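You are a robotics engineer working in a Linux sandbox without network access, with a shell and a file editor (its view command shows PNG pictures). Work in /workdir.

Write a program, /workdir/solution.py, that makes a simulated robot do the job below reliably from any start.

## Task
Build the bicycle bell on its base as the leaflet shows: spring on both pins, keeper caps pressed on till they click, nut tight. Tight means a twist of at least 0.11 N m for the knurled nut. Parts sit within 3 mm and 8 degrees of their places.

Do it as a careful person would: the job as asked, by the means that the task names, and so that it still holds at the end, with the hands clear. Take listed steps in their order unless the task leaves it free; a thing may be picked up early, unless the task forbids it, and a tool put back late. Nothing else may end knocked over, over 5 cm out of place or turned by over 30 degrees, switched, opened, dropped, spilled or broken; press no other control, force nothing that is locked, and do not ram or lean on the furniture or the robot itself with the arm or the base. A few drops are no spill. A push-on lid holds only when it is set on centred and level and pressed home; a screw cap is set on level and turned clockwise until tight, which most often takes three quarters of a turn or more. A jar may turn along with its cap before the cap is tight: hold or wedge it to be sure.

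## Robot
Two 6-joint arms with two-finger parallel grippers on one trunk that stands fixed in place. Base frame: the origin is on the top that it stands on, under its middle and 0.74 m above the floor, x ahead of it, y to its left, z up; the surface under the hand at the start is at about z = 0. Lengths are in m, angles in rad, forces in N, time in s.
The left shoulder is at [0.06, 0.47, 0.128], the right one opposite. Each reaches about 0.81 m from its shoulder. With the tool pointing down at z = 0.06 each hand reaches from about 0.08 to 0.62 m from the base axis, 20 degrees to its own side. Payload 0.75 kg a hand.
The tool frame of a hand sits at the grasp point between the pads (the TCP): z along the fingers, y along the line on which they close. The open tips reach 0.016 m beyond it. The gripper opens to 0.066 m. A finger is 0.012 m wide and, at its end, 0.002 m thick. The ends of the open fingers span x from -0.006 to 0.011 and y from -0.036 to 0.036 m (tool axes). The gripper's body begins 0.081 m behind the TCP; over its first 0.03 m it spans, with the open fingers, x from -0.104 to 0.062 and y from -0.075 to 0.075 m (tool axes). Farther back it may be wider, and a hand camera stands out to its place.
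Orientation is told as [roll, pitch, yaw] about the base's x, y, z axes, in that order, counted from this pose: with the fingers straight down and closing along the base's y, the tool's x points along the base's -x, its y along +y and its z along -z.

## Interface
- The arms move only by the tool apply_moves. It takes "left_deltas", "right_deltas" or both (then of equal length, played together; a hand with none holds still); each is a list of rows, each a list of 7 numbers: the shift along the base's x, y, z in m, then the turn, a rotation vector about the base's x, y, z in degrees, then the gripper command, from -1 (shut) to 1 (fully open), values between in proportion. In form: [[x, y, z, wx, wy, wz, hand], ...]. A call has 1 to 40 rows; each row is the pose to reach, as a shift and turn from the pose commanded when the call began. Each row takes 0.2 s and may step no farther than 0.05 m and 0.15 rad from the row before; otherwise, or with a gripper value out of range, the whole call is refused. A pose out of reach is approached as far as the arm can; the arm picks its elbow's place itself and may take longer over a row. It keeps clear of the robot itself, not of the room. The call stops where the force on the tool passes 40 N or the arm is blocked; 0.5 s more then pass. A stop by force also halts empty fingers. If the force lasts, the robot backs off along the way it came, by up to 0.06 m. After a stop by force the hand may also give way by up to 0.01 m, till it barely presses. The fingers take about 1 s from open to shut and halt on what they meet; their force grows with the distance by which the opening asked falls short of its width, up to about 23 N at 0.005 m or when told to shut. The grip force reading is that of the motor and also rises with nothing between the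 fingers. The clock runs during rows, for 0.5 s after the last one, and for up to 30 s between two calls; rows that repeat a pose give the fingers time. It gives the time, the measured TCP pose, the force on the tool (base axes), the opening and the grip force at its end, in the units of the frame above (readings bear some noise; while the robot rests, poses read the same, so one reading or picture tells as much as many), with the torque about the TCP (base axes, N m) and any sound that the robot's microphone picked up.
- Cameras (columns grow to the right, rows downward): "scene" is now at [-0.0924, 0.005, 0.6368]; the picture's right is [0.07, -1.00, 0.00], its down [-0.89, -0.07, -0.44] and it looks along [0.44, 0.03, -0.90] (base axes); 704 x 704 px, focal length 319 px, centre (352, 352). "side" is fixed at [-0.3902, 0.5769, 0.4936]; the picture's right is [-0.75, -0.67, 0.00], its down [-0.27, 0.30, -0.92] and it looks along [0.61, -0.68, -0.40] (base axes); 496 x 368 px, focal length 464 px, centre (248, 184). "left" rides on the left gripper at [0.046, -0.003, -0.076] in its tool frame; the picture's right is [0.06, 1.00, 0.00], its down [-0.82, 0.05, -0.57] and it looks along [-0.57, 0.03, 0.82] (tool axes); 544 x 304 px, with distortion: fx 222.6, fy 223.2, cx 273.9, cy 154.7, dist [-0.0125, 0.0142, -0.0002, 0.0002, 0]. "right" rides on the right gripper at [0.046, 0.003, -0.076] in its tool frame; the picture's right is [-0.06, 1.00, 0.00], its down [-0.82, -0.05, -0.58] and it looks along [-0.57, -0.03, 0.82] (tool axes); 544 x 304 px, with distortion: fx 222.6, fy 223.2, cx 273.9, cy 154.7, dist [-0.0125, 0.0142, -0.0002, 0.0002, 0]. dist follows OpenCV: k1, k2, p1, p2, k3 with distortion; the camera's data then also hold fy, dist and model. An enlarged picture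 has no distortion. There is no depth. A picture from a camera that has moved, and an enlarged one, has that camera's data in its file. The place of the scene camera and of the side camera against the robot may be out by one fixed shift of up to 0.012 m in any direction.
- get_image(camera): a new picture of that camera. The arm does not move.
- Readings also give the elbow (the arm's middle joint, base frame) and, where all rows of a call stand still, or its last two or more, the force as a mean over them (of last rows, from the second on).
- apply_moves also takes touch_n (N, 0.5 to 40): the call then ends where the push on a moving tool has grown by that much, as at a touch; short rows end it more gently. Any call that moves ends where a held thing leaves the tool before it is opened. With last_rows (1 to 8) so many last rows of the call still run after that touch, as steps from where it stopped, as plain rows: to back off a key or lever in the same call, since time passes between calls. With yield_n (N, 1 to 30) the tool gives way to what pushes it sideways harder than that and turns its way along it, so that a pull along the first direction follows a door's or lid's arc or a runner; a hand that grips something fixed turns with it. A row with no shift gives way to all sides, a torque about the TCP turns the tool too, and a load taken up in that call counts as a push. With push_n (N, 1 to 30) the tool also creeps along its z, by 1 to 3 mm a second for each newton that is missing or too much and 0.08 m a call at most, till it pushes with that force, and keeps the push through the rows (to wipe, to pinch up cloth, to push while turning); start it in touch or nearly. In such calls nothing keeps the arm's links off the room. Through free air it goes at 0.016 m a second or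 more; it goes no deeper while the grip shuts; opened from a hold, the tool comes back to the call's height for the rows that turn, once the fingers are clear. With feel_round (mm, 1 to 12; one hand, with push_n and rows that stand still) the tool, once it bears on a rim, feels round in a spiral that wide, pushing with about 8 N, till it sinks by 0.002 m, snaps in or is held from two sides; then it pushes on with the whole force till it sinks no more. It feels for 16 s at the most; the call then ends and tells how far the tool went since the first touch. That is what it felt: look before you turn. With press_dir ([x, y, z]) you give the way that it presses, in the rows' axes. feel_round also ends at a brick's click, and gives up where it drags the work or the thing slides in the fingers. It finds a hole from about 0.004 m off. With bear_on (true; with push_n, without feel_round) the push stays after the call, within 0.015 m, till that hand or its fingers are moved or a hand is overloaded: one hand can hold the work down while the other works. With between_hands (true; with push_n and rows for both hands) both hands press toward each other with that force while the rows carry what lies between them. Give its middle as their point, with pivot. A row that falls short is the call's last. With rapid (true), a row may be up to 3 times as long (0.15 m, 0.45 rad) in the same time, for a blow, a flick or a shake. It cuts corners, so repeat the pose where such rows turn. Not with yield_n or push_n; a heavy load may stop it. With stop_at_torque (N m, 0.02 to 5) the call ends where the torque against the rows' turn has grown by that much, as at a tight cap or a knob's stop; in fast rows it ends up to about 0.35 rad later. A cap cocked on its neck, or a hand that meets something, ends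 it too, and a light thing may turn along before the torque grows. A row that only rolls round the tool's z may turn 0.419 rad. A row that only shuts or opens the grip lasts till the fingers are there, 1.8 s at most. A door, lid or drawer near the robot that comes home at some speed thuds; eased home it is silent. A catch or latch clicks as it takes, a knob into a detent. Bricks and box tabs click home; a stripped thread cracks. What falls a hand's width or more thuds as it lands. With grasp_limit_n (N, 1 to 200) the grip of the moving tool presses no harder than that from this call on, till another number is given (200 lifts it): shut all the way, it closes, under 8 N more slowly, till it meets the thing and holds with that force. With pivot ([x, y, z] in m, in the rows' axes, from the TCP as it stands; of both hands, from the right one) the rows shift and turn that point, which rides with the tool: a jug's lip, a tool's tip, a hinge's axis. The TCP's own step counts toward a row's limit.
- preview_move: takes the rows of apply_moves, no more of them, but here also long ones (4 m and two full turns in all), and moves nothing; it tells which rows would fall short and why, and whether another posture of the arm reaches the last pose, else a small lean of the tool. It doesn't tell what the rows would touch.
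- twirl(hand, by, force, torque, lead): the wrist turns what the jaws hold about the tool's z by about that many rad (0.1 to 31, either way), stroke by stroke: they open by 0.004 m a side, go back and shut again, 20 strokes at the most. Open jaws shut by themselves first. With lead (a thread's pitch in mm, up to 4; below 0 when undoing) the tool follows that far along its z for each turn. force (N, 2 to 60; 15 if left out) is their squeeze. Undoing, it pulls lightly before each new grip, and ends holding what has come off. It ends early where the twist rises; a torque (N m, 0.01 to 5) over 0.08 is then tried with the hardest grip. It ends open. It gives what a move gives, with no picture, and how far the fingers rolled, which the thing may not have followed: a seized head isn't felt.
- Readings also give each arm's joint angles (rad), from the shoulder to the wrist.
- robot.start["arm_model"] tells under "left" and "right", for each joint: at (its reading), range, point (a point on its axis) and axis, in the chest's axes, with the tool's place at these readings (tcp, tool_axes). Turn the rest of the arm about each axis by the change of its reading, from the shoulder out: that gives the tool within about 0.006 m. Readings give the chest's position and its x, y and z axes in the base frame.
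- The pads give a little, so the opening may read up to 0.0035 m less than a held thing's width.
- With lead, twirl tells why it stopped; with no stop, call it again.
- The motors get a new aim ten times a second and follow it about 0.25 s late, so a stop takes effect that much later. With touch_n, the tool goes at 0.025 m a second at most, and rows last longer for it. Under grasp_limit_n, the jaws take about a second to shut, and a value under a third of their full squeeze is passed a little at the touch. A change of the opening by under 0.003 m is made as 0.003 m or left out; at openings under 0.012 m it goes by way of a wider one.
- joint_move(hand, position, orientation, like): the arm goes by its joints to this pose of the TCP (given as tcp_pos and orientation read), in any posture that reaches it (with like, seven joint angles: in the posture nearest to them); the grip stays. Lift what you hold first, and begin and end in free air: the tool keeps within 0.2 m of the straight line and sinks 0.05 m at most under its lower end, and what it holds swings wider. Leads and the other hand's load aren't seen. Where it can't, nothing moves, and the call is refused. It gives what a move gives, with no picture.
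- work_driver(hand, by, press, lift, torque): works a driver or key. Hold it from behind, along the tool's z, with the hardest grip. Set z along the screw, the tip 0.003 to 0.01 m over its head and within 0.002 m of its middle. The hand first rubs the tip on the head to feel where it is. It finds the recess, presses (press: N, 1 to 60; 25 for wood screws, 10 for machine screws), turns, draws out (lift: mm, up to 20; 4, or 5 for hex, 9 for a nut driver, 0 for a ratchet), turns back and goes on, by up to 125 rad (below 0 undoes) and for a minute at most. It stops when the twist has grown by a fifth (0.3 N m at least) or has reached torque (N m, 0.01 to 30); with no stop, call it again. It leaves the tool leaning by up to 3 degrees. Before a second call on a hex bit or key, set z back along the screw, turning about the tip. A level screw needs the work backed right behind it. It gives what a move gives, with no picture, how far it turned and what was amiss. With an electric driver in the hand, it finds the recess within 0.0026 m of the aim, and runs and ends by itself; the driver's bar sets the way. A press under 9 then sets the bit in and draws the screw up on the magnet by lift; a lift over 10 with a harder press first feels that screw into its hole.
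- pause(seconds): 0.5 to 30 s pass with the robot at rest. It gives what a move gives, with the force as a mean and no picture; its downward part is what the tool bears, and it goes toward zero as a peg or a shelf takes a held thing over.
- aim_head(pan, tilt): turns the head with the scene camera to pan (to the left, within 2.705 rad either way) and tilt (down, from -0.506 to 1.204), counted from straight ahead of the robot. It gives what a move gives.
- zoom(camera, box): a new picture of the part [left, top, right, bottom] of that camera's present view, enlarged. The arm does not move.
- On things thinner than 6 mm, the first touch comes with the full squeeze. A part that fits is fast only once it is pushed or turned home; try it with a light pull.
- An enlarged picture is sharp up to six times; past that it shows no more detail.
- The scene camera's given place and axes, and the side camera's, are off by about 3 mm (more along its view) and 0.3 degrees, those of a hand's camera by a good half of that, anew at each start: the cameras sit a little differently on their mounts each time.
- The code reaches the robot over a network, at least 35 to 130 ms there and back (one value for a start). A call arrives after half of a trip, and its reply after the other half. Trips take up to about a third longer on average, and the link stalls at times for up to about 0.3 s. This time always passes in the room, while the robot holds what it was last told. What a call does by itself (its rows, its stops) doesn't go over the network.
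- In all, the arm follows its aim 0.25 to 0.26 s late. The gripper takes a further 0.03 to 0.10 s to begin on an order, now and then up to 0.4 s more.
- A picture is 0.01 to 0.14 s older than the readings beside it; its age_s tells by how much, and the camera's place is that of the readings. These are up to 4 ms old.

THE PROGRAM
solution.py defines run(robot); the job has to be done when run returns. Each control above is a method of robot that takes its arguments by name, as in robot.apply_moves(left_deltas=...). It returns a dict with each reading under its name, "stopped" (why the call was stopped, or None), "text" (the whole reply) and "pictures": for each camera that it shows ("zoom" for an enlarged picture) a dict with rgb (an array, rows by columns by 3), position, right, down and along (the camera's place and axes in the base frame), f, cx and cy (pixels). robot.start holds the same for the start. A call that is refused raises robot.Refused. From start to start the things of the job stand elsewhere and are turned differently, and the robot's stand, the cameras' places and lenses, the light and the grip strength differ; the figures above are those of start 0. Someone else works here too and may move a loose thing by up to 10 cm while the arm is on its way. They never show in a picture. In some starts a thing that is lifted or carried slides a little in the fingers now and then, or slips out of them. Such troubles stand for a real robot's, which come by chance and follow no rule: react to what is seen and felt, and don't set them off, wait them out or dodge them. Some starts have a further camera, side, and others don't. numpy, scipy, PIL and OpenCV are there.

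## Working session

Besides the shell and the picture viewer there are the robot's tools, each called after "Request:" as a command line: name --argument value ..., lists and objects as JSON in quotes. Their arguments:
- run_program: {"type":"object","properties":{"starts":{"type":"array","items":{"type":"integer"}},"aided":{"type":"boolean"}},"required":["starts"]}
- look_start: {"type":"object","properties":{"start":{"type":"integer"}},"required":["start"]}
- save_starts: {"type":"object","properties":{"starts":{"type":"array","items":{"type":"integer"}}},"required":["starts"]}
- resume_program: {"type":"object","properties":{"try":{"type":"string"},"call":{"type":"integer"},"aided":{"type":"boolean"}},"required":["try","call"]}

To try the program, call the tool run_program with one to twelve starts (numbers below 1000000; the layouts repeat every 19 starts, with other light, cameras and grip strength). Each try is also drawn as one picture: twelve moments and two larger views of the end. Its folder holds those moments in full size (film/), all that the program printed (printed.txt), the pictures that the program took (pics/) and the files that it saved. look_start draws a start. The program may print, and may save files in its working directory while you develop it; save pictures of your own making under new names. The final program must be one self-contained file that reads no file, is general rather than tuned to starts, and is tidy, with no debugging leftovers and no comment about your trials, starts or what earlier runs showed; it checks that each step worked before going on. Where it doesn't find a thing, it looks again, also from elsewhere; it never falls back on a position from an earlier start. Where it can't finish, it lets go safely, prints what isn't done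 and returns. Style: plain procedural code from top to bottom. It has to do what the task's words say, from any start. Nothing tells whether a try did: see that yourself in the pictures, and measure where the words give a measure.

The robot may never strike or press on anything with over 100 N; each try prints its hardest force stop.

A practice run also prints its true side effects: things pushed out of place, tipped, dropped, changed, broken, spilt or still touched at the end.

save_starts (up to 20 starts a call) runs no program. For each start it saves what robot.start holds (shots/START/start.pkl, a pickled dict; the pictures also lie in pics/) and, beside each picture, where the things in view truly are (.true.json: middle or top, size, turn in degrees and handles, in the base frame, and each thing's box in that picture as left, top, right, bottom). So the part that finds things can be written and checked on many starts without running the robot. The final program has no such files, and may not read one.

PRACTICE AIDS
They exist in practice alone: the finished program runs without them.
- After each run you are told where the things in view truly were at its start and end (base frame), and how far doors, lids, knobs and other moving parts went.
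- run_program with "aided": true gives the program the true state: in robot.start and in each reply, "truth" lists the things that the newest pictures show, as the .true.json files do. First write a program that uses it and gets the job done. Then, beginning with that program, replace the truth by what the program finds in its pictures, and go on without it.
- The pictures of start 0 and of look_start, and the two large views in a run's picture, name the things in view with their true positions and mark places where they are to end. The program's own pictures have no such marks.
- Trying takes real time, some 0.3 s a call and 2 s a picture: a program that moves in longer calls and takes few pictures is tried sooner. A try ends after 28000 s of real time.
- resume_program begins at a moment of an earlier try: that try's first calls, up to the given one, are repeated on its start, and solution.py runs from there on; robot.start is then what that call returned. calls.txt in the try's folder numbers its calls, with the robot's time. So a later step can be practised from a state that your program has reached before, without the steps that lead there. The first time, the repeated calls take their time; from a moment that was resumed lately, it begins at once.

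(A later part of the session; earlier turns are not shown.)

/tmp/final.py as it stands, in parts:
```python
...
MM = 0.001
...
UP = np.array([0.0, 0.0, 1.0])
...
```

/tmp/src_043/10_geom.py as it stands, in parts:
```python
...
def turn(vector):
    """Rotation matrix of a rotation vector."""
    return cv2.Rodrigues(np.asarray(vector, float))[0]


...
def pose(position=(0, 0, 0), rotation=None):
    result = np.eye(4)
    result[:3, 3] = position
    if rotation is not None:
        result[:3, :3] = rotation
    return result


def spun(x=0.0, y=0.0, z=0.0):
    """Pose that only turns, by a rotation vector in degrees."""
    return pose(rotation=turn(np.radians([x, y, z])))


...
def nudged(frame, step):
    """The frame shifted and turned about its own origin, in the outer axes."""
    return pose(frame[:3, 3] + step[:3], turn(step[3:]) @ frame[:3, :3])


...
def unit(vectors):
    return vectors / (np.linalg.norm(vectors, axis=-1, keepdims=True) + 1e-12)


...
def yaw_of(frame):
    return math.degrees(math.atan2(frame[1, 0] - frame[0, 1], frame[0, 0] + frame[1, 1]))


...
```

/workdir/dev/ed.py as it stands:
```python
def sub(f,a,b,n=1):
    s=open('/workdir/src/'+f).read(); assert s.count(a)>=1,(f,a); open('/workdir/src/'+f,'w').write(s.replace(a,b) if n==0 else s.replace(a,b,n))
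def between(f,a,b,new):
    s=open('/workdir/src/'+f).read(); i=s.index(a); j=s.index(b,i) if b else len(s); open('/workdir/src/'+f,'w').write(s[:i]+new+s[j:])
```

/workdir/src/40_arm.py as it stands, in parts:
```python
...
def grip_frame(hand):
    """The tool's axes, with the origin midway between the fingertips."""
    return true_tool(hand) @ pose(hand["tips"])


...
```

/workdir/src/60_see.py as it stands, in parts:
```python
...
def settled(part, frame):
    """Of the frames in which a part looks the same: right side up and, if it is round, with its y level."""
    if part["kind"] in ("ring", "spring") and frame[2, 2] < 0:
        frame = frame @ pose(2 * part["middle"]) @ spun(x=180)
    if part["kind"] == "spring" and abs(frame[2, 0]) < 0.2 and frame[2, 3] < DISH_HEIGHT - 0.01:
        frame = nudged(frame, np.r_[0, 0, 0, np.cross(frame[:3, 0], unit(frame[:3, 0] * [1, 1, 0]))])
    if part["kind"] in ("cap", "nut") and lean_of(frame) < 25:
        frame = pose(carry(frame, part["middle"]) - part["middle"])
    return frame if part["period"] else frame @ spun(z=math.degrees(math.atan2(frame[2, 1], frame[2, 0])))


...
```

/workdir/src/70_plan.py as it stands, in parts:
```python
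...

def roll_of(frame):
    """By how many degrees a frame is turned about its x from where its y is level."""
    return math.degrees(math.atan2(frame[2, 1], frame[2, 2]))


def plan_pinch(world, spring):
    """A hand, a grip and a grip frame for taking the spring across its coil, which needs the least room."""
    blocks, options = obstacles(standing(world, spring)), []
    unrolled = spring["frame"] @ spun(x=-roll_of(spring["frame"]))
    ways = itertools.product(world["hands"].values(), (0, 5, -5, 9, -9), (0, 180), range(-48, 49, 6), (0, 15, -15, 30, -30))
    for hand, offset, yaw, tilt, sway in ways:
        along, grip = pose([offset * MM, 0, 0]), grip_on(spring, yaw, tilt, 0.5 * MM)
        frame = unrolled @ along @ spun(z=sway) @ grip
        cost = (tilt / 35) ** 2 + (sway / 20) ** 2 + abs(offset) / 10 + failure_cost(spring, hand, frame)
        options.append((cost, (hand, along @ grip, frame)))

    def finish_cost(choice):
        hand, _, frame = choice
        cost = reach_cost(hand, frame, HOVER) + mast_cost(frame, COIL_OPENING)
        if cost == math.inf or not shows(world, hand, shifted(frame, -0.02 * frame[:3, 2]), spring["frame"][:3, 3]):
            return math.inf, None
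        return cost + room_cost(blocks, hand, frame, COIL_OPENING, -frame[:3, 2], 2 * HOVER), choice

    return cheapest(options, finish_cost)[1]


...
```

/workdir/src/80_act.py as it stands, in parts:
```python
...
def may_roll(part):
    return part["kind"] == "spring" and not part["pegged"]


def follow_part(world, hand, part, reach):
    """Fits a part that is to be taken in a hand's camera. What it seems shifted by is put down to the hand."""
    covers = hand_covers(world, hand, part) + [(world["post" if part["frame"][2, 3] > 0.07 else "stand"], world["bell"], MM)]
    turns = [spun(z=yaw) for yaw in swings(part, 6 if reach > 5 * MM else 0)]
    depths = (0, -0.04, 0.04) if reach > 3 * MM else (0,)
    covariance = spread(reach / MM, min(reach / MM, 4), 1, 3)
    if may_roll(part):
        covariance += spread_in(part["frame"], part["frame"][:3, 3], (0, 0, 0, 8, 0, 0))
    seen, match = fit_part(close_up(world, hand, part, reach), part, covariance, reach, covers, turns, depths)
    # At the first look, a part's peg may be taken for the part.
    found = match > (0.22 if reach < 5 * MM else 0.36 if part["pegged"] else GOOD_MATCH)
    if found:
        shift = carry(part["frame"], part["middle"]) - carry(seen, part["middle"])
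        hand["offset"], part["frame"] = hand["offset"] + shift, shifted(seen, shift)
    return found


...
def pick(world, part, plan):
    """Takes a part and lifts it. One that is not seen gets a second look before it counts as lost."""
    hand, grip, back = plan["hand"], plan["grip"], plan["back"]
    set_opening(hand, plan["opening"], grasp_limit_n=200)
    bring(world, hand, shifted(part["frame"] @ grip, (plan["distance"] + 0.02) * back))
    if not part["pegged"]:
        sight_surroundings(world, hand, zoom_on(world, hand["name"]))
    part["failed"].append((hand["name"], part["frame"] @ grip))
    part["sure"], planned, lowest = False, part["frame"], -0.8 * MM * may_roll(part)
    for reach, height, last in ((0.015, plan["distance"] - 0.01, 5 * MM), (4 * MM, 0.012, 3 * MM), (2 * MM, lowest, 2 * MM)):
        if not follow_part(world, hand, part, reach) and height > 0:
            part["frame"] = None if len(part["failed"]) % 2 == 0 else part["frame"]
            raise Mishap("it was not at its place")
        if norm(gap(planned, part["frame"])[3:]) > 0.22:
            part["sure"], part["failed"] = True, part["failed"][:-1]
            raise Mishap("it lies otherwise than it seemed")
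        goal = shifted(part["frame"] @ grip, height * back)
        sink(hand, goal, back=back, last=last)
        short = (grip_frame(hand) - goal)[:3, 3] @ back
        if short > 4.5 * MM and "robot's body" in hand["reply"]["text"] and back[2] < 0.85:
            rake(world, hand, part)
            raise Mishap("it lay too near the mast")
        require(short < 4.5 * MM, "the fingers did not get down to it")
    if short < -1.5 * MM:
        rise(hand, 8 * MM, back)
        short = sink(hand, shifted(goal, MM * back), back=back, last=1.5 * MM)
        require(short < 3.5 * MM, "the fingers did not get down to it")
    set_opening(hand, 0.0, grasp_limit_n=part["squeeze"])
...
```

```bash
cd /workdir; grep -a "MISHAP\|== \|identify \|####\|REPLY\|  coil\|shut\|put down\|short\|part spring" runs/045_start102/dbg.txt | cut -c1-150 | head -150
```

```text
#### checkpoint 307 spring t=116
  identify spring left [260.   2.   3.] 78 0.72 | true [259.   4.   3.] 90
== pinch right 12.04
  coil 0.86 [0.48 0.61 0.  ]
  coil 0.81 [ 0.73  0.23 -0.  ]
  coil 0.79 [0.24 0.02 0.  ]
  shut 6.7
  put down [200.   -80.    22.94] 0.0
  short 11.4
#### checkpoint 377 spring t=199
  identify spring right [203. -72.  17.] 1 0.99 | true [200. -70.  17.] 180
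== plan spring left 12.0
  part spring 0.44 [-0.81 -0.13 -0.82  0.28  7.23  0.38]
  part spring 0.4 [-0.31 -0.07  0.15 -1.09  5.59  0.38]
MISHAP spring it lies otherwise than it seemed
#### checkpoint 400 spring t=225
== plan spring left 12.0
  part spring 0.51 [-0.74 -0.16 -0.5  -0.33 -5.44 -0.08]
  part spring 0.45 [-0.05 -0.1  -0.46 -0.81  6.85  0.49]
  part spring 0.35 [-0.08 -0.25 -0.04  1.23  3.11 -0.26]
  shut 34.9 0.32 [ 2.7   1.08 -1.98]
MISHAP spring the fingers missed it
#### checkpoint 432 spring t=256
  identify spring left [210. -66.  17.] 5 1.0 | true [207. -70.  17.] 180
== plan spring left 0.0
  part spring 0.5 [-2.31 -0.42 -3.15  5.8   8.72  0.37]
  part spring 0.47 [ 0.26  0.76 -0.74 -1.64 -1.7  -0.49]
  part spring 0.46 [ 0.66  0.31  0.08 -0.93  0.59  0.33]
  shut 31.0 0.29 [0.56 2.92 1.09]
MISHAP spring the fingers missed it
#### checkpoint 456 spring t=281
  identify spring left [210. -64.  17.] 0 1.39 | true [211. -64.  17.] 180
== pinch right 6.0
  coil 0.79 [ 3.89 -1.02 -0.  ]
  coil 0.74 [-0.84  0.2  -0.  ]
  coil 0.72 [-0.14 -0.47 -0.  ]
  shut 5.7
  put down [320.     0.     2.93] 0.0
  short 10.83
#### checkpoint 515 spring t=346
  identify spring left [317.   3.   3.] 0 1.4 | true [319.   3.   3.] 180
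== plan spring left -12.0
  part spring 0.48 [  1.26  -1.1   -6.37  -7.43 -12.09  -0.13]
MISHAP spring it lies otherwise than it seemed
#### checkpoint 524 spring t=364
== plan spring left 12.0
  part spring 0.49 [-0.26  0.08 -0.23  0.9   1.84  0.14]
  part spring 0.43 [ 0.72 -0.49 -0.17 -2.98 -4.01 -0.23]
  part spring 0.36 [ 0.62 -0.07 -0.02  2.42  4.2  -0.22]
  shut 39.4 -1.27 [-0.01 -1.13 -1.48]
  part spring 0.37 [-0.18 -0.93 -0.26 -1.04 -0.82 -0.28]
  part spring 0.39 [-0.11 -0.88 -0.31 -3.03 -2.06 -0.85]
  part spring 0.4 [-0.29  0.63  0.57  1.74  3.75 -0.33]
  part spring 0.33 [-0.2  -0.08 -0.13 -1.17  3.23 -1.16]
  part spring 0.36 [-0.23  0.05  0.12 -5.    4.04 -2.58]
  part spring 0.37 [ 0.03 -0.26  0.8  -0.44  1.2  -0.23]
  part spring 0.39 [ 0.07 -0.23  0.6  -3.67  3.29 -1.89]
  part spring 0.38 [-0.17  0.4  -0.89 -0.61 -1.87  0.2 ]
  part spring 0.4 [ 0.1   0.24 -1.47  3.26 -5.33  1.93]
  short 0.61
  part spring 0.4 [-0.06 -0.03  0.74 -0.43 -0.83 -0.18]
  part spring 0.41 [ 0.05 -0.01  0.72 -2.25 -0.47 -1.33]
  part spring 0.39 [-0.07  0.03  0.28  0.13 -0.19  1.05]
  part spring 0.4 [-0.07  0.02  0.29  0.38 -0.27  1.12]
#### checkpoint 606 gear t=421
```

```bash
cd /workdir; cat > /tmp/e1.py <<'EOF'
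exec(open('/workdir/dev/ed.py').read())
sub('60_see.py','''        frame = nudged(frame, np.r_[0, 0, 0, np.cross(frame[:3, 0], unit(frame[:3, 0] * [1, 1, 0]))])
''','''        frame = pose(frame[:3, 3], turn(UP * math.radians(yaw_of(frame)))) @ spun(x=45 * round(roll_of(frame) / 45))
''')
sub('60_see.py','''    """Of the frames in which a part looks the same: right side up and, if it is round, with its y level."""''',
'''    """Of the frames in which a part looks the same: right side up and, if it is round, with its y level.

    A spring on the table lies level, with its eyes flat, slanting or on edge."""''')
between('70_plan.py','def roll_of(','def plan_pinch','')
sub('80_act.py','''    if found:
        shift = carry''','''    if found:
        seen = settled(part, seen) if may_roll(part) else seen
        shift = carry''')
sub('80_act.py','part["frame"], -0.8 * MM * may_roll(part)','part["frame"], -2 * MM * may_roll(part)')
sub('80_act.py','''        short = (grip_frame(hand) - goal)[:3, 3] @ back
''','''        short = (grip_frame(hand) - goal)[:3, 3] @ back + min(height, 0)
''')
EOF
python /tmp/e1.py; cat dev/build.py; cat src/10_geom.py
```

```text
import glob,re,ast,sys
out=[]
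for f in sorted(glob.glob('/workdir/src/*.py')):
    out+= [l for l in open(f).read().rstrip('\n').split('\n') if not re.match(r'\s*trace(_\w+)?\(',l)]+['','']
s='\n'.join(out); s=re.sub(r'\n{4,}','\n\n\n',s).rstrip('\n')+'\n'
s=re.sub(r'\n{2,}(# -{20,})',r'\n\n\n\1',s)
t=ast.parse(s)
# unused / undefined names
import builtins
top={n.name for n in t.body if isinstance(n,(ast.FunctionDef,ast.ClassDef))}|{x.id for n in t.body if isinstance(n,ast.Assign) for x in ast.walk(n) if isinstance(x,ast.Name) and isinstance(x.ctx,ast.Store)}|{(a.asname or a.name) for n in t.body if isinstance(n,(ast.Import,ast.ImportFrom)) for a in n.names}
loads={x.id for x in ast.walk(t) if isinstance(x,ast.Name) and isinstance(x.ctx,ast.Load)}
print('unused top:',top-loads-{'run'})
for n in t.body:
    if isinstance(n,ast.FunctionDef):
        st={x.id for x in ast.walk(n) if isinstance(x,ast.Name) and isinstance(x.ctx,ast.Store)}|{x.arg for x in ast.walk(n) if isinstance(x,ast.arg)}|{x.name for x in ast.walk(n) if isinstance(x,(ast.FunctionDef,ast.ExceptHandler)) and x is not n and x.name}
        ld={x.id for x in ast.walk(n) if isinstance(x,ast.Name) and isinstance(x.ctx,ast.Load)}
        if st-ld-{'_'}: print('unused in',n.name,st-ld-{'_'})
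        if ld-st-top-set(dir(builtins)): print('UNDEFINED in',n.name,ld-st-top-set(dir(builtins)))
        if st&top: print('shadow in',n.name,st&top)
print('lines',s.count('\n'),'long',sum(len(l)>125 for l in s.split('\n')))
open(sys.argv[1] if len(sys.argv)>1 else '/tmp/final.py','w').write(s)
# ---------------------------------------------------------------- poses

def turn(vector):
    """Rotation matrix of a rotation vector."""
    return cv2.Rodrigues(np.asarray(vector, float))[0]


def turn_of(matrix):
    """Rotation vector of a rotation matrix."""
    return Rotation.from_matrix(matrix[:3, :3]).as_rotvec()


def pose(position=(0, 0, 0), rotation=None):
    result = np.eye(4)
    result[:3, 3] = position
    if rotation is not None:
        result[:3, :3] = rotation
    return result


def spun(x=0.0, y=0.0, z=0.0):
    """Pose that only turns, by a rotation vector in degrees."""
    return pose(rotation=turn(np.radians([x, y, z])))


def inverse(frame):
    return pose(-frame[:3, :3].T @ frame[:3, 3], frame[:3, :3].T)


def carry(frame, points):
    return np.asarray(points) @ frame[:3, :3].T + frame[:3, 3]


def shifted(frame, shift):
    return pose(frame[:3, 3] + shift, frame[:3, :3])


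def nudged(frame, step):
    """The frame shifted and turned about its own origin, in the outer axes."""
    return pose(frame[:3, 3] + step[:3], turn(step[3:]) @ frame[:3, :3])


def gap(start, end):
    """The step with which nudged() takes start to end."""
    return np.r_[end[:3, 3] - start[:3, 3], turn_of(end[:3, :3] @ start[:3, :3].T)]


def norm(vector):
    return float(np.linalg.norm(vector))


def unit(vectors):
    return vectors / (np.linalg.norm(vectors, axis=-1, keepdims=True) + 1e-12)


def lean_of(frame):
    """Angle in degrees between the frame's z and straight up."""
    return math.degrees(math.acos(np.clip(frame[2, 2], -1, 1)))


def yaw_of(frame):
    return math.degrees(math.atan2(frame[1, 0] - frame[0, 1], frame[0, 0] + frame[1, 1]))


def wrapped(angle, period=360.0):
    return (angle + period / 2) % period - period / 2


# ---------------------------------------------------------------- shapes
# A shape holds points on its sharp edges (with tangents), cones and smooth hulls whose
# outlines depend on the view, and convex solids for hiding and collision. Sizes are given in mm.

def new_shape(step=0.6):
    return dict(step=step, points=[], tangents=[], probes=[], cones=[], hulls=[], solids=[])


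def add_edge(shape, points, tangents, probes):
    shape["points"].append(points * MM)
    shape["tangents"].append(unit(tangents))
    shape["probes"].append(probes * MM)


def add_solid(shape, corners):
    corners = np.asarray(corners, float) * MM
    hull, middle = ConvexHull(corners), corners.mean(0)
    radius = np.linalg.norm(corners - middle, axis=1).max()
    spacing = np.clip(radius / 10, 1.2 * MM, 10 * MM)
    skin = np.concatenate([np.linspace(corners[a], corners[b], int(norm(corners[a] - corners[b]) / spacing) + 2)
                           for face in hull.simplices for a, b in zip(face, np.roll(face, 1))])
    skin = skin[np.unique(np.round(skin / spacing), axis=0, return_index=True)[1]]
    shape["solids"].append(dict(planes=np.unique(hull.equations.round(7), axis=0), corners=corners, skin=skin,
                                middle=middle, radius=radius))


def round_points(x, y, radius, z, count, start=0.0, end=360.0):
    angles = np.radians(start + (end - start) * (np.arange(count) + 0.5) / count)
    return np.c_[x + radius * np.cos(angles), y + radius * np.sin(angles), np.full(count, z)]


def add_circle(shape, x, y, radius, z, side=0, start=0.0, end=360.0):
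    """A round edge; side is +1 for an upper edge, -1 for a lower one and 0 for a bore's mouth."""
    count = max(12, int(math.radians(end - start) * round(radius) / shape["step"]))
    points = round_points(x, y, radius, z, count, start, end)
    outward = unit(points - [x, y, z])
    probes = points + 0.2 * (outward - [0, 0, side]) if side else points + [0, 0, 1e3]
    add_edge(shape, points, np.cross([0, 0, 1], outward), probes)


def add_line(shape, start, end, probe=(0, 0, 1e3)):
    start, end = np.asarray(start, float), np.asarray(end, float)
    count = max(1, int(round(norm(end - start)) / shape["step"]))
    points = start + (end - start) * ((np.arange(count) + 0.5) / count)[:, None]
    add_edge(shape, points, np.tile(end - start, (count, 1)), points + probe)


def add_lathe(shape, x, y, profile):
    """A turned body; the profile lists (radius, height) from the bottom up."""
    for index, (radius, z) in enumerate(profile):
        rises = index + 1 < len(profile) and profile[index + 1][1] > z
        add_circle(shape, x, y, radius, z, -1 if rises else 1)
        if rises:
            upper, top = profile[index + 1]
            shape["cones"].append((np.eye(3), *np.array([x, y, radius, z, upper, top]) * MM))
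            add_solid(shape, np.r_[round_points(x, y, radius, z, 16), round_points(x, y, upper, top, 16)])


def add_tube(shape, radius, start, end, z):
    """A cylinder that lies along x."""
    axes = np.array([[0, 1, 0], [0, 0, 1], [1, 0, 0]], float)
    shape["cones"].append((axes, *np.array([0, z, radius, start, radius, end]) * MM))
    add_solid(shape, np.r_[round_points(0, z, radius, start, 12), round_points(0, z, radius, end, 12)] @ axes)


def add_prism(shape, outline, bottom, top, solid=True, posts=True):
    """An upright prism over a counter-clockwise outline."""
    outline = np.asarray(outline, float)
    for here, there in zip(outline, np.roll(outline, -1, 0)):
        outward = 0.2 * unit(np.array([there[1] - here[1], here[0] - there[0]]))
        add_line(shape, [*here, top], [*there, top], [*outward, -0.2])
        add_line(shape, [*here, bottom], [*there, bottom], [*outward, 0.2])
        if posts:
            add_line(shape, [*here, bottom], [*here, top], [*outward, 0])
    if solid:
        add_solid(shape, [[*corner, z] for corner in outline for z in (bottom, top)])


def add_smooth(shape, profile):
    """A smooth convex turned body, of which only the outline shows."""
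    shape["hulls"].append(np.concatenate([round_points(0, 0, r, z, 120) for r, z in profile]) * MM)
    add_solid(shape, np.concatenate([round_points(0, 0, r - 0.2, z, 16) for r, z in profile[::2]]))


def bar(angle, near, far, half, half_far=None):
    """Outline of a bar that points away from the origin at an angle in degrees."""
    half_far = half if half_far is None else half_far
    corners = np.array([[near, -half], [far, -half_far], [far, half_far], [near, half]])
    return corners @ spun(z=angle)[:2, :2].T


def box(left, right, front, back):
    return [[left, front], [right, front], [right, back], [left, back]]


TEETH = (np.arange(22) + 0.5) * 360 / 22


def teeth(root, tip):
    """Outline of the gear."""
    angles = np.radians(TEETH[:, None] + [-7.2, -1.5, 1.5, 7.2]).ravel()
    return np.tile([root, tip, tip, root], len(TEETH))[:, None] * np.c_[np.cos(angles), np.sin(angles)]


def depth_in(solid, points):
    """How deep each point lies in the solid; negative outside."""
    return -(points @ solid["planes"][:, :3].T + solid["planes"][:, 3]).max(1)


def finish(shape):
    """Joins the edge lists and drops the edges that a neighbouring solid makes flush."""
    points, tangents, probes = (np.concatenate(shape[key]) for key in ("points", "tangents", "probes"))
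    keep = np.ones(len(points), bool)
    for solid in shape["solids"]:
        keep &= depth_in(solid, probes) < 0
    shape.update(points=points[keep], tangents=tangents[keep], probes=None)
    return shape


def hidden(shape, frame, eye, points, slack=0.0):
    """Which of the points the shape at this frame hides from the eye."""
    local = inverse(frame)
    eye, points = carry(local, eye), carry(local, points)
    rays = unit(eye - points)
    points = points + 0.3 * MM * rays
    result = np.zeros(len(points), bool)
    for solid in shape["solids"]:
        apart = np.linalg.norm(np.cross(solid["middle"] - points, rays), axis=1)
        near = np.flatnonzero((apart < solid["radius"] + slack) & ~result)
        if len(near):
            normals = solid["planes"][:, :3].T
            outside = points[near] @ normals + solid["planes"][:, 3] + 0.04 * MM - slack
            rates = rays[near] @ normals
            reach = -outside / np.where(np.abs(rates) < 1e-9, 1e-9, rates)
            enters = np.where(rates < -1e-9, reach, 0).max(1).clip(0)
            leaves = np.where(rates >= -1e-9, reach, np.inf).min(1)
            result[near] = enters < leaves
    return result


def outlines(shape, eye):
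    """Points and tangents of all edges and outlines for an eye in the shape's own frame."""
    points, tangents = [shape["points"]], [shape["tangents"]]
    for axes, x, y, r0, z0, r1, z1 in shape["cones"]:
        ex, ey, ez = axes @ eye
        cosine = (r0 + (r1 - r0) * (ez - z0) / (z1 - z0)) / max(math.hypot(ex - x, ey - y), 1e-9)
        if abs(cosine) < 0.98:
            count = max(1, int(round((z1 - z0) / MM) / shape["step"]))
            for sign in (-1, 1):
                angle = math.atan2(ey - y, ex - x) + sign * math.acos(cosine)
                c, s = math.cos(angle), math.sin(angle)
                low, high = np.array([[x + r0 * c, y + r0 * s, z0], [x + r1 * c, y + r1 * s, z1]]) @ axes
                points.append(low + (high - low) * ((np.arange(count) + 0.5) / count)[:, None])
                tangents.append(np.tile(unit(high - low), (count, 1)))
    for cloud in shape["hulls"]:
        along = unit(cloud.mean(0) - eye)
        first = unit(np.cross(along, [0.31, 0.95, 0.02]))
        angles = np.linspace(0, 2 * np.pi, 120, endpoint=False)[:, None]
        ways = np.cos(angles) * first + np.sin(angles) * np.cross(along, first)
        flat = (cloud - eye) / ((cloud - eye) @ along)[:, None]
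        points.append(cloud[(flat @ ways.T).argmax(0)])
        tangents.append(np.cross(along, ways))
    return np.concatenate(points), np.concatenate(tangents)
```

```bash
cd /workdir; sed -n 1,84p src/20_shapes.py; sed -n 101,166p src/20_shapes.py;  sed -n 184,220p src/20_shapes.py; cat src/30_fit.py
```

```text
# The bell's frame: origin in the middle of the dish's floor, x toward the stand's blue block.
DISH_HEIGHT = 78 * MM
SHOULDER_HEIGHT, POST_HEIGHT = 33 * MM, 52 * MM
LEVER_PIN, GEAR_PIN, SPRING_PIN = (-23.0, -2.0), (0.0, 20.5), (17.0, -20.0)
PIN_ON_LEVER, PADDLE_ANGLE = (7.2, -15.4), 228.0
SPRING_EYE = 16.45


def add_pin(shape, x, y, radius, bottom, top):
    add_lathe(shape, x, y, [(radius, bottom), (radius, top - 1.5), (radius / 2, top)])


def with_bore(shape, radius):
    """Finishes a part with a blind bore in its underside, which tells which way up it lies."""
    bore = new_shape(0.4)
    add_circle(bore, 0, 0, radius, 0)
    add_circle(shape, 0, 0, radius, 0)
    return dict(finish(shape), bore=dict(finish(bore), solids=shape["solids"]))


def add_post(shape):
    add_lathe(shape, 0, 0, [(4.5, 0), (4.5, 32.3), (4.0, 33)])
    add_lathe(shape, 0, 0, [(2.5, 33), (2.5, 50.7), (1.5, 51.9)])


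def post_shape():
    shape = new_shape(0.9)
    add_post(shape)
    return finish(shape)


def add_dish(shape):
    add_lathe(shape, 0, 0, [(37, -3), (37, 0)])
    shape["solids"][-1]["flat"] = True
    start, end = 230.0, 545.0
    for radius, z in ((37, 4), (35.5, 4), (35.5, 0)):
        add_circle(shape, 0, 0, radius, z, 0, start, end)
    angles = np.linspace(start, end, 19)
    for first, second in zip(angles, angles[1:]):
        feet = [bar(angle, 0, radius, 0)[1] for angle in (first, second) for radius in (35.95, 37.3)]
        add_solid(shape, [[*foot, z] for foot in feet for z in (-0.5, 4)])
    for angle in (start, end):
        inner, outer = bar(angle, 35.5, 37, 0)[:2]
        add_line(shape, [*inner, 4], [*outer, 4])
        add_line(shape, [*outer, 0], [*outer, 4])
    add_post(shape)
    add_pin(shape, *LEVER_PIN, 2.0, 0, 9.2)
    add_pin(shape, *GEAR_PIN, 2.0, 0, 9.2)
    add_lathe(shape, *SPRING_PIN, [(3.6, 0), (3.6, 2.6)])
    add_pin(shape, *SPRING_PIN, 1.5, 2.6, 8.5)


def dish_shape():
    shape = new_shape(0.9)
    add_dish(shape)
    return finish(shape)


def stand_shape():
    shape = new_shape(1.5)
    add_dish(shape)
    add_tube(shape, 11, -42, 80, -16)
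    add_prism(shape, box(51, 73, -17, 17), -72, -1)
    add_prism(shape, box(23, 101, -44, 44), -78, -72)
    shape["solids"][-1]["flat"] = True
    for x, y in box(30, 94, -37, 37):
        add_lathe(shape, x, y, [(4.3, -72), (4.3, -71.5)])
    return finish(shape)


def lever_shape():
    shape = new_shape(0.6)
    add_lathe(shape, 0, 0, [(6, 0), (6, 8.5)])
    add_circle(shape, 0, 0, 2.2, 8.5)
    for angle, length in ((PADDLE_ANGLE, 35.2), (295.1, 17.0)):
        outline = bar(angle, 0, length, 3.85)
        add_prism(shape, outline, 0, 2.5, posts=False)
        add_lathe(shape, *outline[1:3].mean(0), [(3.85, 0), (3.85, 2.5)])
    add_pin(shape, *PIN_ON_LEVER, 1.5, 2.5, 8.5)
    add_prism(shape, bar(54.1, 3, 26.8, 0.8, 6.7), 0, 2.5, posts=False)
    add_prism(shape, bar(PADDLE_ANGLE, 31.7, 48.6, 2.4), 1.0, 16)
    return finish(shape)


    add_circle(shape, 0, 0, 2.2, 8.5)
    add_solid(shape, np.r_[round_points(0, 0, 13.1, 4.0, 22), round_points(0, 0, 13.1, 8.5, 22)])
    add_solid(shape, np.r_[round_points(0, 0, 5, 0, 12), round_points(0, 0, 5, 4.0, 12)])
    add_circle(shape, 0, 0, 2.2, 0)
    return finish(shape)


def rotor_shape(rings=(), caps=()):
    """The rotor, with rings and caps on the pins at the given x. Its rings are loose, so they only hide things."""
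    shape = new_shape(0.6)
    add_solid(shape, np.r_[round_points(0, 0, 7.3, 0, 12), round_points(0, 0, 7.3, 9, 12)])
    add_lathe(shape, 0, 0, [(7, 9), (7, 26)])
    add_circle(shape, 0, 0, 4.8, 26)
    add_prism(shape, bar(0, -21, 21, 4), 10.5, 13.5, posts=False)
    for x in (-21, 21):
        add_lathe(shape, x, 0, [(7.5, 10.5), (7.5, 13.5)])
        if x in rings:
            add_solid(shape, np.r_[round_points(x, 0, 9.6, 13.3, 16), round_points(x, 0, 9.6, 16.5, 16)])
        if x in caps:
            add_lathe(shape, x, 0, [(6, 17.5), (6, 24.5), (5, 25.5)])
        else:
            add_lathe(shape, x, 0, [(2.7, 16.5 if x in rings else 13.5), (2.7, 17.5)])
            add_pin(shape, x, 0, 2.0, 17.5, 23)
    return finish(shape)


def ring_shape():
    shape = new_shape(0.5)
    add_lathe(shape, 0, 0, [(8.9, 0.2), (8.9, 2.85)])
    add_circle(shape, 0, 0, 3.5, 3)
    return finish(shape)


def cap_shape():
    shape = new_shape(0.4)
    add_lathe(shape, 0, 0, [(6, 0), (6, 7), (5, 8)])
    return with_bore(shape, 2.2)


def dome_shape():
    shape = new_shape(0.8)
    add_smooth(shape, [(40, 0)] + [(40 * math.cos(a), 3 + 23 * math.sin(a))
                                   for a in np.radians([0, 10, 20, 30, 40, 50, 60, 73])])
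    add_lathe(shape, 0, 0, [(12, 25), (12, 34), (11, 35)])
    add_circle(shape, 0, 0, 2.8, 35)
    return finish(shape)


def crown_shape():
    """The top of the seated dome's knob, with the end of the post."""
    shape = new_shape(1.0)
    add_lathe(shape, 0, 0, [(12, 33), (12, 34), (11, 35)])
    shape["points"], shape["tangents"], shape["probes"] = (shape[key][1:] for key in ("points", "tangents", "probes"))
    shape["step"] = 0.25
    add_circle(shape, 0, 0, 2.8, 35)
    add_lathe(shape, 0, 0, [(2.5, 35), (2.5, 40.7), (1.5, 41.9)])
    return finish(shape)


def nut_shape():
    shape = new_shape(0.5)
    add_lathe(shape, 0, 0, [(8, 0), (8, 9)])
    add_smooth(shape, [(7.3 * math.cos(a), 9 + 4.8 * math.sin(a)) for a in np.radians([0, 15, 30, 45, 60, 75, 88])])
    return with_bore(shape, 2.6)





BOARD_TOP = 14 * MM


def board_shape(pegs, marks):
    """A board with its pegs (x, y, radius, top) and the four places that stand out on it."""
    shape = new_shape(3.0)
    add_prism(shape, box(-105, 105, -95, 95), 0, BOARD_TOP / MM, posts=False)
    shape["solids"][-1]["flat"] = True
    for x, y, radius, top in pegs:
        add_lathe(shape, x, y, [(radius, BOARD_TOP / MM), (radius, top)])
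    shape["marks"] = np.array(marks) * MM
    return finish(shape)


def gear_board_shape():
    rests = [(x, 45, 2.0, 22) for x in range(38, 63, 4)]
    pegs = [(-40, 45, 8.5, 23), (-57, 26, 4.5, 23), (-55, -50, 8, 23), (35, -50, 9, 19), (35, -50, 4, 32)]
    return board_shape(pegs + rests, [(-50, 34), (50, 45), (-55, -50), (35, -50)])


def dome_board_shape():
    pegs = [(-70, -55, 7.5, 23), (-15, -55, 7.5, 23), (35, -55, 5, 20), (80, -55, 5, 20)]
    return board_shape(pegs, [peg[:2] for peg in pegs])


def leaflet_shape():
    """A wedge, with the origin in the middle of its front foot and x pointing into it."""
    shape = new_shape(10)
    add_line(shape, [0, -210, 1], [0, 210, 1])
    add_solid(shape, [[x, y, z] for x, z in ((0, 0), (195, 0), (195, 270), (180, 270)) for y in (-210, 210)])
    return finish(shape)


def new_part(kind, shape, colour, width, band, floor, entry, period=0.0, **more):
# ---------------------------------------------------------------- fitting shapes to pictures

def prepared(picture):
    """Adds the camera's pose and the colour gradients to a picture."""
    axes = np.array([picture["right"], picture["down"], picture["along"]]).T
    view = dict(picture, frame=pose(picture["position"], Rotation.from_matrix(axes).as_matrix()))
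    smooth = cv2.GaussianBlur(picture["rgb"].astype(np.float32), (0, 0), 0.9)
    gain = 1.0 / (cv2.blur(smooth.mean(2), (9, 9)) + 60.0)[..., None]
    view["smooth"], view["size"] = smooth, np.array(smooth.shape[1::-1])
    view["gx"] = cv2.Sobel(smooth, cv2.CV_32F, 1, 0, scale=0.125) * gain
    view["gy"] = cv2.Sobel(smooth, cv2.CV_32F, 0, 1, scale=0.125) * gain
    view["grain"] = max(0.003, float(np.median(np.sqrt((view["gx"][::3, ::3] ** 2).sum(2)))))
    return view


def project(view, points):
    local = carry(inverse(view["frame"]), points)
    return local[..., :2] / local[..., 2:].clip(1e-3) * view["f"] + [view["cx"], view["cy"]] - 0.5


def sight(view, pixels):
    """Directions of the lines of sight through pixels."""
    flat = (np.asarray(pixels, float) + 0.5 - [view["cx"], view["cy"]]) / view["f"]
    return unit(np.concatenate([flat, np.ones_like(flat[..., :1])], -1) @ view["frame"][:3, :3].T)


def at_height(view, pixels, height):
    rays, eye = sight(view, pixels), view["frame"][:3, 3]
    return eye + rays * (height - eye[2]) / rays[..., 2:]


def seen_edges(shape, frame, view, covers=(), border=2):
    """The shape's edge points that show in a view: their numbers, places, pixels and normals.

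    A shape may consist of pieces, each of which may hide those after it."""
    if "pieces" in shape:
        placed = [(piece, frame @ place, MM) for piece, place in shape["pieces"]]
        found = [seen_edges(piece, place, view, [*covers, *placed[:index]], border)
                 for index, (piece, place, _) in enumerate(placed)]
        return tuple(np.concatenate(items) for items in zip(*found))
    eye = view["frame"][:3, 3]
    points, tangents = outlines(shape, carry(inverse(frame), eye))
    points, tangents = carry(frame, points), tangents @ frame[:3, :3].T
    pixels = project(view, points)
    ways = project(view, points + 0.1 * MM * tangents) - pixels
    height, width = view["rgb"].shape[:2]
    lengths = np.linalg.norm(ways, axis=1) * np.linalg.norm(points - eye, axis=1) / (0.1 * MM * view["f"])
    keep = np.flatnonzero((pixels > border).all(1) & (pixels < [width - 1 - border, height - 1 - border]).all(1)
                          & (lengths > 0.3))
    keep = keep[~hidden(shape, frame, eye, points[keep])]
    for cover, place, slack in covers:
        keep = keep[~hidden(cover, place, eye, points[keep], slack)]
    return keep, points[keep], pixels[keep], unit(ways[keep]) @ [[0, 1], [-1, 0]]


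def edge_peaks(view, pixels, normals, reach):
    """Offsets and strengths (0 to 1) of the picture's edges along each normal."""
    steps = np.arange(-reach - 1, reach + 2, dtype=np.float32)
    ways = normals @ [[0, -1], [1, 0]]
    spots = (pixels[:, None] + steps[None, :, None] * normals[:, None]).astype(np.float32)
    gx = gy = 0
    for slide in (-1.5, 0.0, 1.5):
        grid = spots + (slide * ways[:, None]).astype(np.float32)
        gx = gx + cv2.remap(view["gx"], grid, None, cv2.INTER_LINEAR) / 3
        gy = gy + cv2.remap(view["gy"], grid, None, cv2.INTER_LINEAR) / 3
    across = np.linalg.norm(gx * normals[:, None, :1] + gy * normals[:, None, 1:], axis=2)
    along = np.linalg.norm(gx * ways[:, None, :1] + gy * ways[:, None, 1:], axis=2)
    before, here, after = across[:, :-2], across[:, 1:-1], across[:, 2:]
    offsets = steps[1:-1] + 0.5 * (before - after) / np.minimum(before - 2 * here + after, -1e-9)
    excess = (here - 2.0 * along[:, 1:-1] - view["grain"]).clip(0)
    peaks = (here > before) & (here >= after)
    return np.where(peaks, offsets, 0), peaks * excess / (excess + 0.012)


def edge_slopes(view, origin, points, normals):
    """How each edge moves along its normal, in pixels, when the shape is nudged."""
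    local = carry(inverse(view["frame"]), points)
    slopes = np.c_[normals, -(normals * local[:, :2]).sum(1) / local[:, 2]] * view["f"] / local[:, 2:]
    slopes = slopes @ view["frame"][:3, :3].T
    return np.c_[slopes, np.cross(points - origin, slopes)]


def spread(across, up, tilt, yaw):
    """Covariance of a pose from spreads in mm and degrees."""
    return np.diag(np.r_[np.array([across, across, up]) * MM, np.radians([tilt, tilt, yaw])] ** 2)


def refine(shape, frame, views, prior, covariance, covers=(), widths=(4.0, 2.0, 1.0, 0.7)):
    """Pulls the shape's edges onto the pictures' edges. Gives the frame, the match and its covariance."""
    stiffness = np.linalg.inv(covariance)
    match, hessian = 0.0, stiffness
    for width in widths:
        found = []
        for view in views:
            _, points, pixels, normals = seen_edges(shape, frame, view, covers)
            if len(points):
                found.append((edge_slopes(view, frame[:3, 3], points, normals),
                              *edge_peaks(view, pixels, normals, int(2.5 * width + 1.5))))
        if sum(len(item[0]) for item in found) < 12:
            return frame, 0.0, covariance
        slopes, offsets, strengths = (np.concatenate(items) for items in zip(*found))
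        step, off_prior = np.zeros(6), gap(prior, frame)
        for _ in range(5):
            misses = offsets - (slopes @ step)[:, None]
            pulls = strengths * np.exp(-0.5 * (misses / width) ** 2)
            totals = pulls.sum(1)
            aims = (pulls * offsets).sum(1) / (totals + 1e-9)
            weights = totals / (totals + 0.3) * min(0.5, 100 / len(slopes)) / width ** 2
            hessian = slopes.T @ (weights[:, None] * slopes) + stiffness
            step = np.linalg.solve(hessian, slopes.T @ (weights * aims) - stiffness @ off_prior)
        match = float(pulls.max(1).mean())
        frame = nudged(frame, step)
    return frame, match, np.linalg.inv(hessian)


def edge_maps(view):
    """For each of twelve directions, how strong an edge lies near each pixel."""
    if "maps" not in view:
        gx, gy = view["gx"], view["gy"]
        xx, xy, yy = (gx * gx).sum(2), (gx * gy).sum(2), (gy * gy).sum(2)
        view["maps"] = []
        for angle in np.arange(12) * np.pi / 12:
            c, s = math.cos(angle), math.sin(angle)
            across = (c * c * xx + 2 * c * s * xy + s * s * yy).clip(0)
            excess = (np.sqrt(across) - 1.5 * np.sqrt((xx + yy - across).clip(0)) - 1.5 * view["grain"]).clip(0)
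            near = cv2.GaussianBlur(cv2.dilate(excess / (excess + 0.015), np.ones((3, 3), np.uint8)), (0, 0), 1.0)
            view["maps"].append(near - 0.6 * cv2.blur(near, (21, 21)))
    return view["maps"]


def slide(shape, frame, view, reach, covers=(), count=1):
    """Slides the shape's edges over the picture, up to reach pixels. Gives the best scores and pixel shifts."""
    _, _, pixels, normals = seen_edges(shape, frame, view, covers, border=-reach // 2)
    if len(pixels) < 12:
        return []
    chosen = np.linspace(0, len(pixels) - 1, min(len(pixels), 300)).astype(int)
    bins = np.round(np.arctan2(normals[chosen, 1], normals[chosen, 0]) * 12 / np.pi).astype(int) % 12
    maps, (height, width) = edge_maps(view), view["rgb"].shape[:2]
    scores = np.zeros((2 * reach + 1, 2 * reach + 1), np.float32)
    for (u, v), index in zip(np.round(pixels[chosen]).astype(int) - reach, bins):
        left, top = max(u, 0), max(v, 0)
        right, bottom = min(u + 2 * reach + 1, width), min(v + 2 * reach + 1, height)
        if right > left and bottom > top:
            scores[top - v:bottom - v, left - u:right - u] += maps[index][top:bottom, left:right]
    best = []
    for _ in range(count):
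        _, score, _, spot = cv2.minMaxLoc(scores)
        best.append((score / len(chosen), np.array(spot) - reach))
        cv2.circle(scores, spot, 6, -1e3, -1)
    return best


def moved_in_view(frame, view, shift, covariance):
    """The likeliest shift of the frame that moves its image by so many pixels."""
    origin = frame[:3, 3]
    start, eye = project(view, origin), view["frame"][:3, 3]
    ray = sight(view, start + shift)
    stiffness = np.linalg.inv(covariance[:3, :3])
    return shifted(frame, eye + ray * (ray @ stiffness @ (origin - eye)) / (ray @ stiffness @ ray) - origin)


def fits_near(shape, guesses, views, covariance, reach, covers=(), tries=6):
    """The likeliest fits near the guessed frames, searched within reach (m) in the first view.

    The first guess is also tried where it stands."""
    view, starts = views[0], []
    for guess in guesses:
        pixels = int(np.clip(reach * view["f"] / norm(guess[:3, 3] - view["frame"][:3, 3]), 3, 200))
        for score, shift in slide(shape, guess, view, pixels, covers, 2):
            starts.append((score, moved_in_view(guess, view, shift, covariance)))
    starts.sort(key=lambda item: -item[0])
    starts = [start for score, start in starts[:tries] if score >= 0.6 * starts[0][0]] + guesses[:1]
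    return [refine(shape, start, views, start, covariance, covers) for start in starts]


def locate(*arguments):
    """The best of those fits: its frame, its match and its covariance."""
    return max(fits_near(*arguments), key=lambda item: item[1])
```

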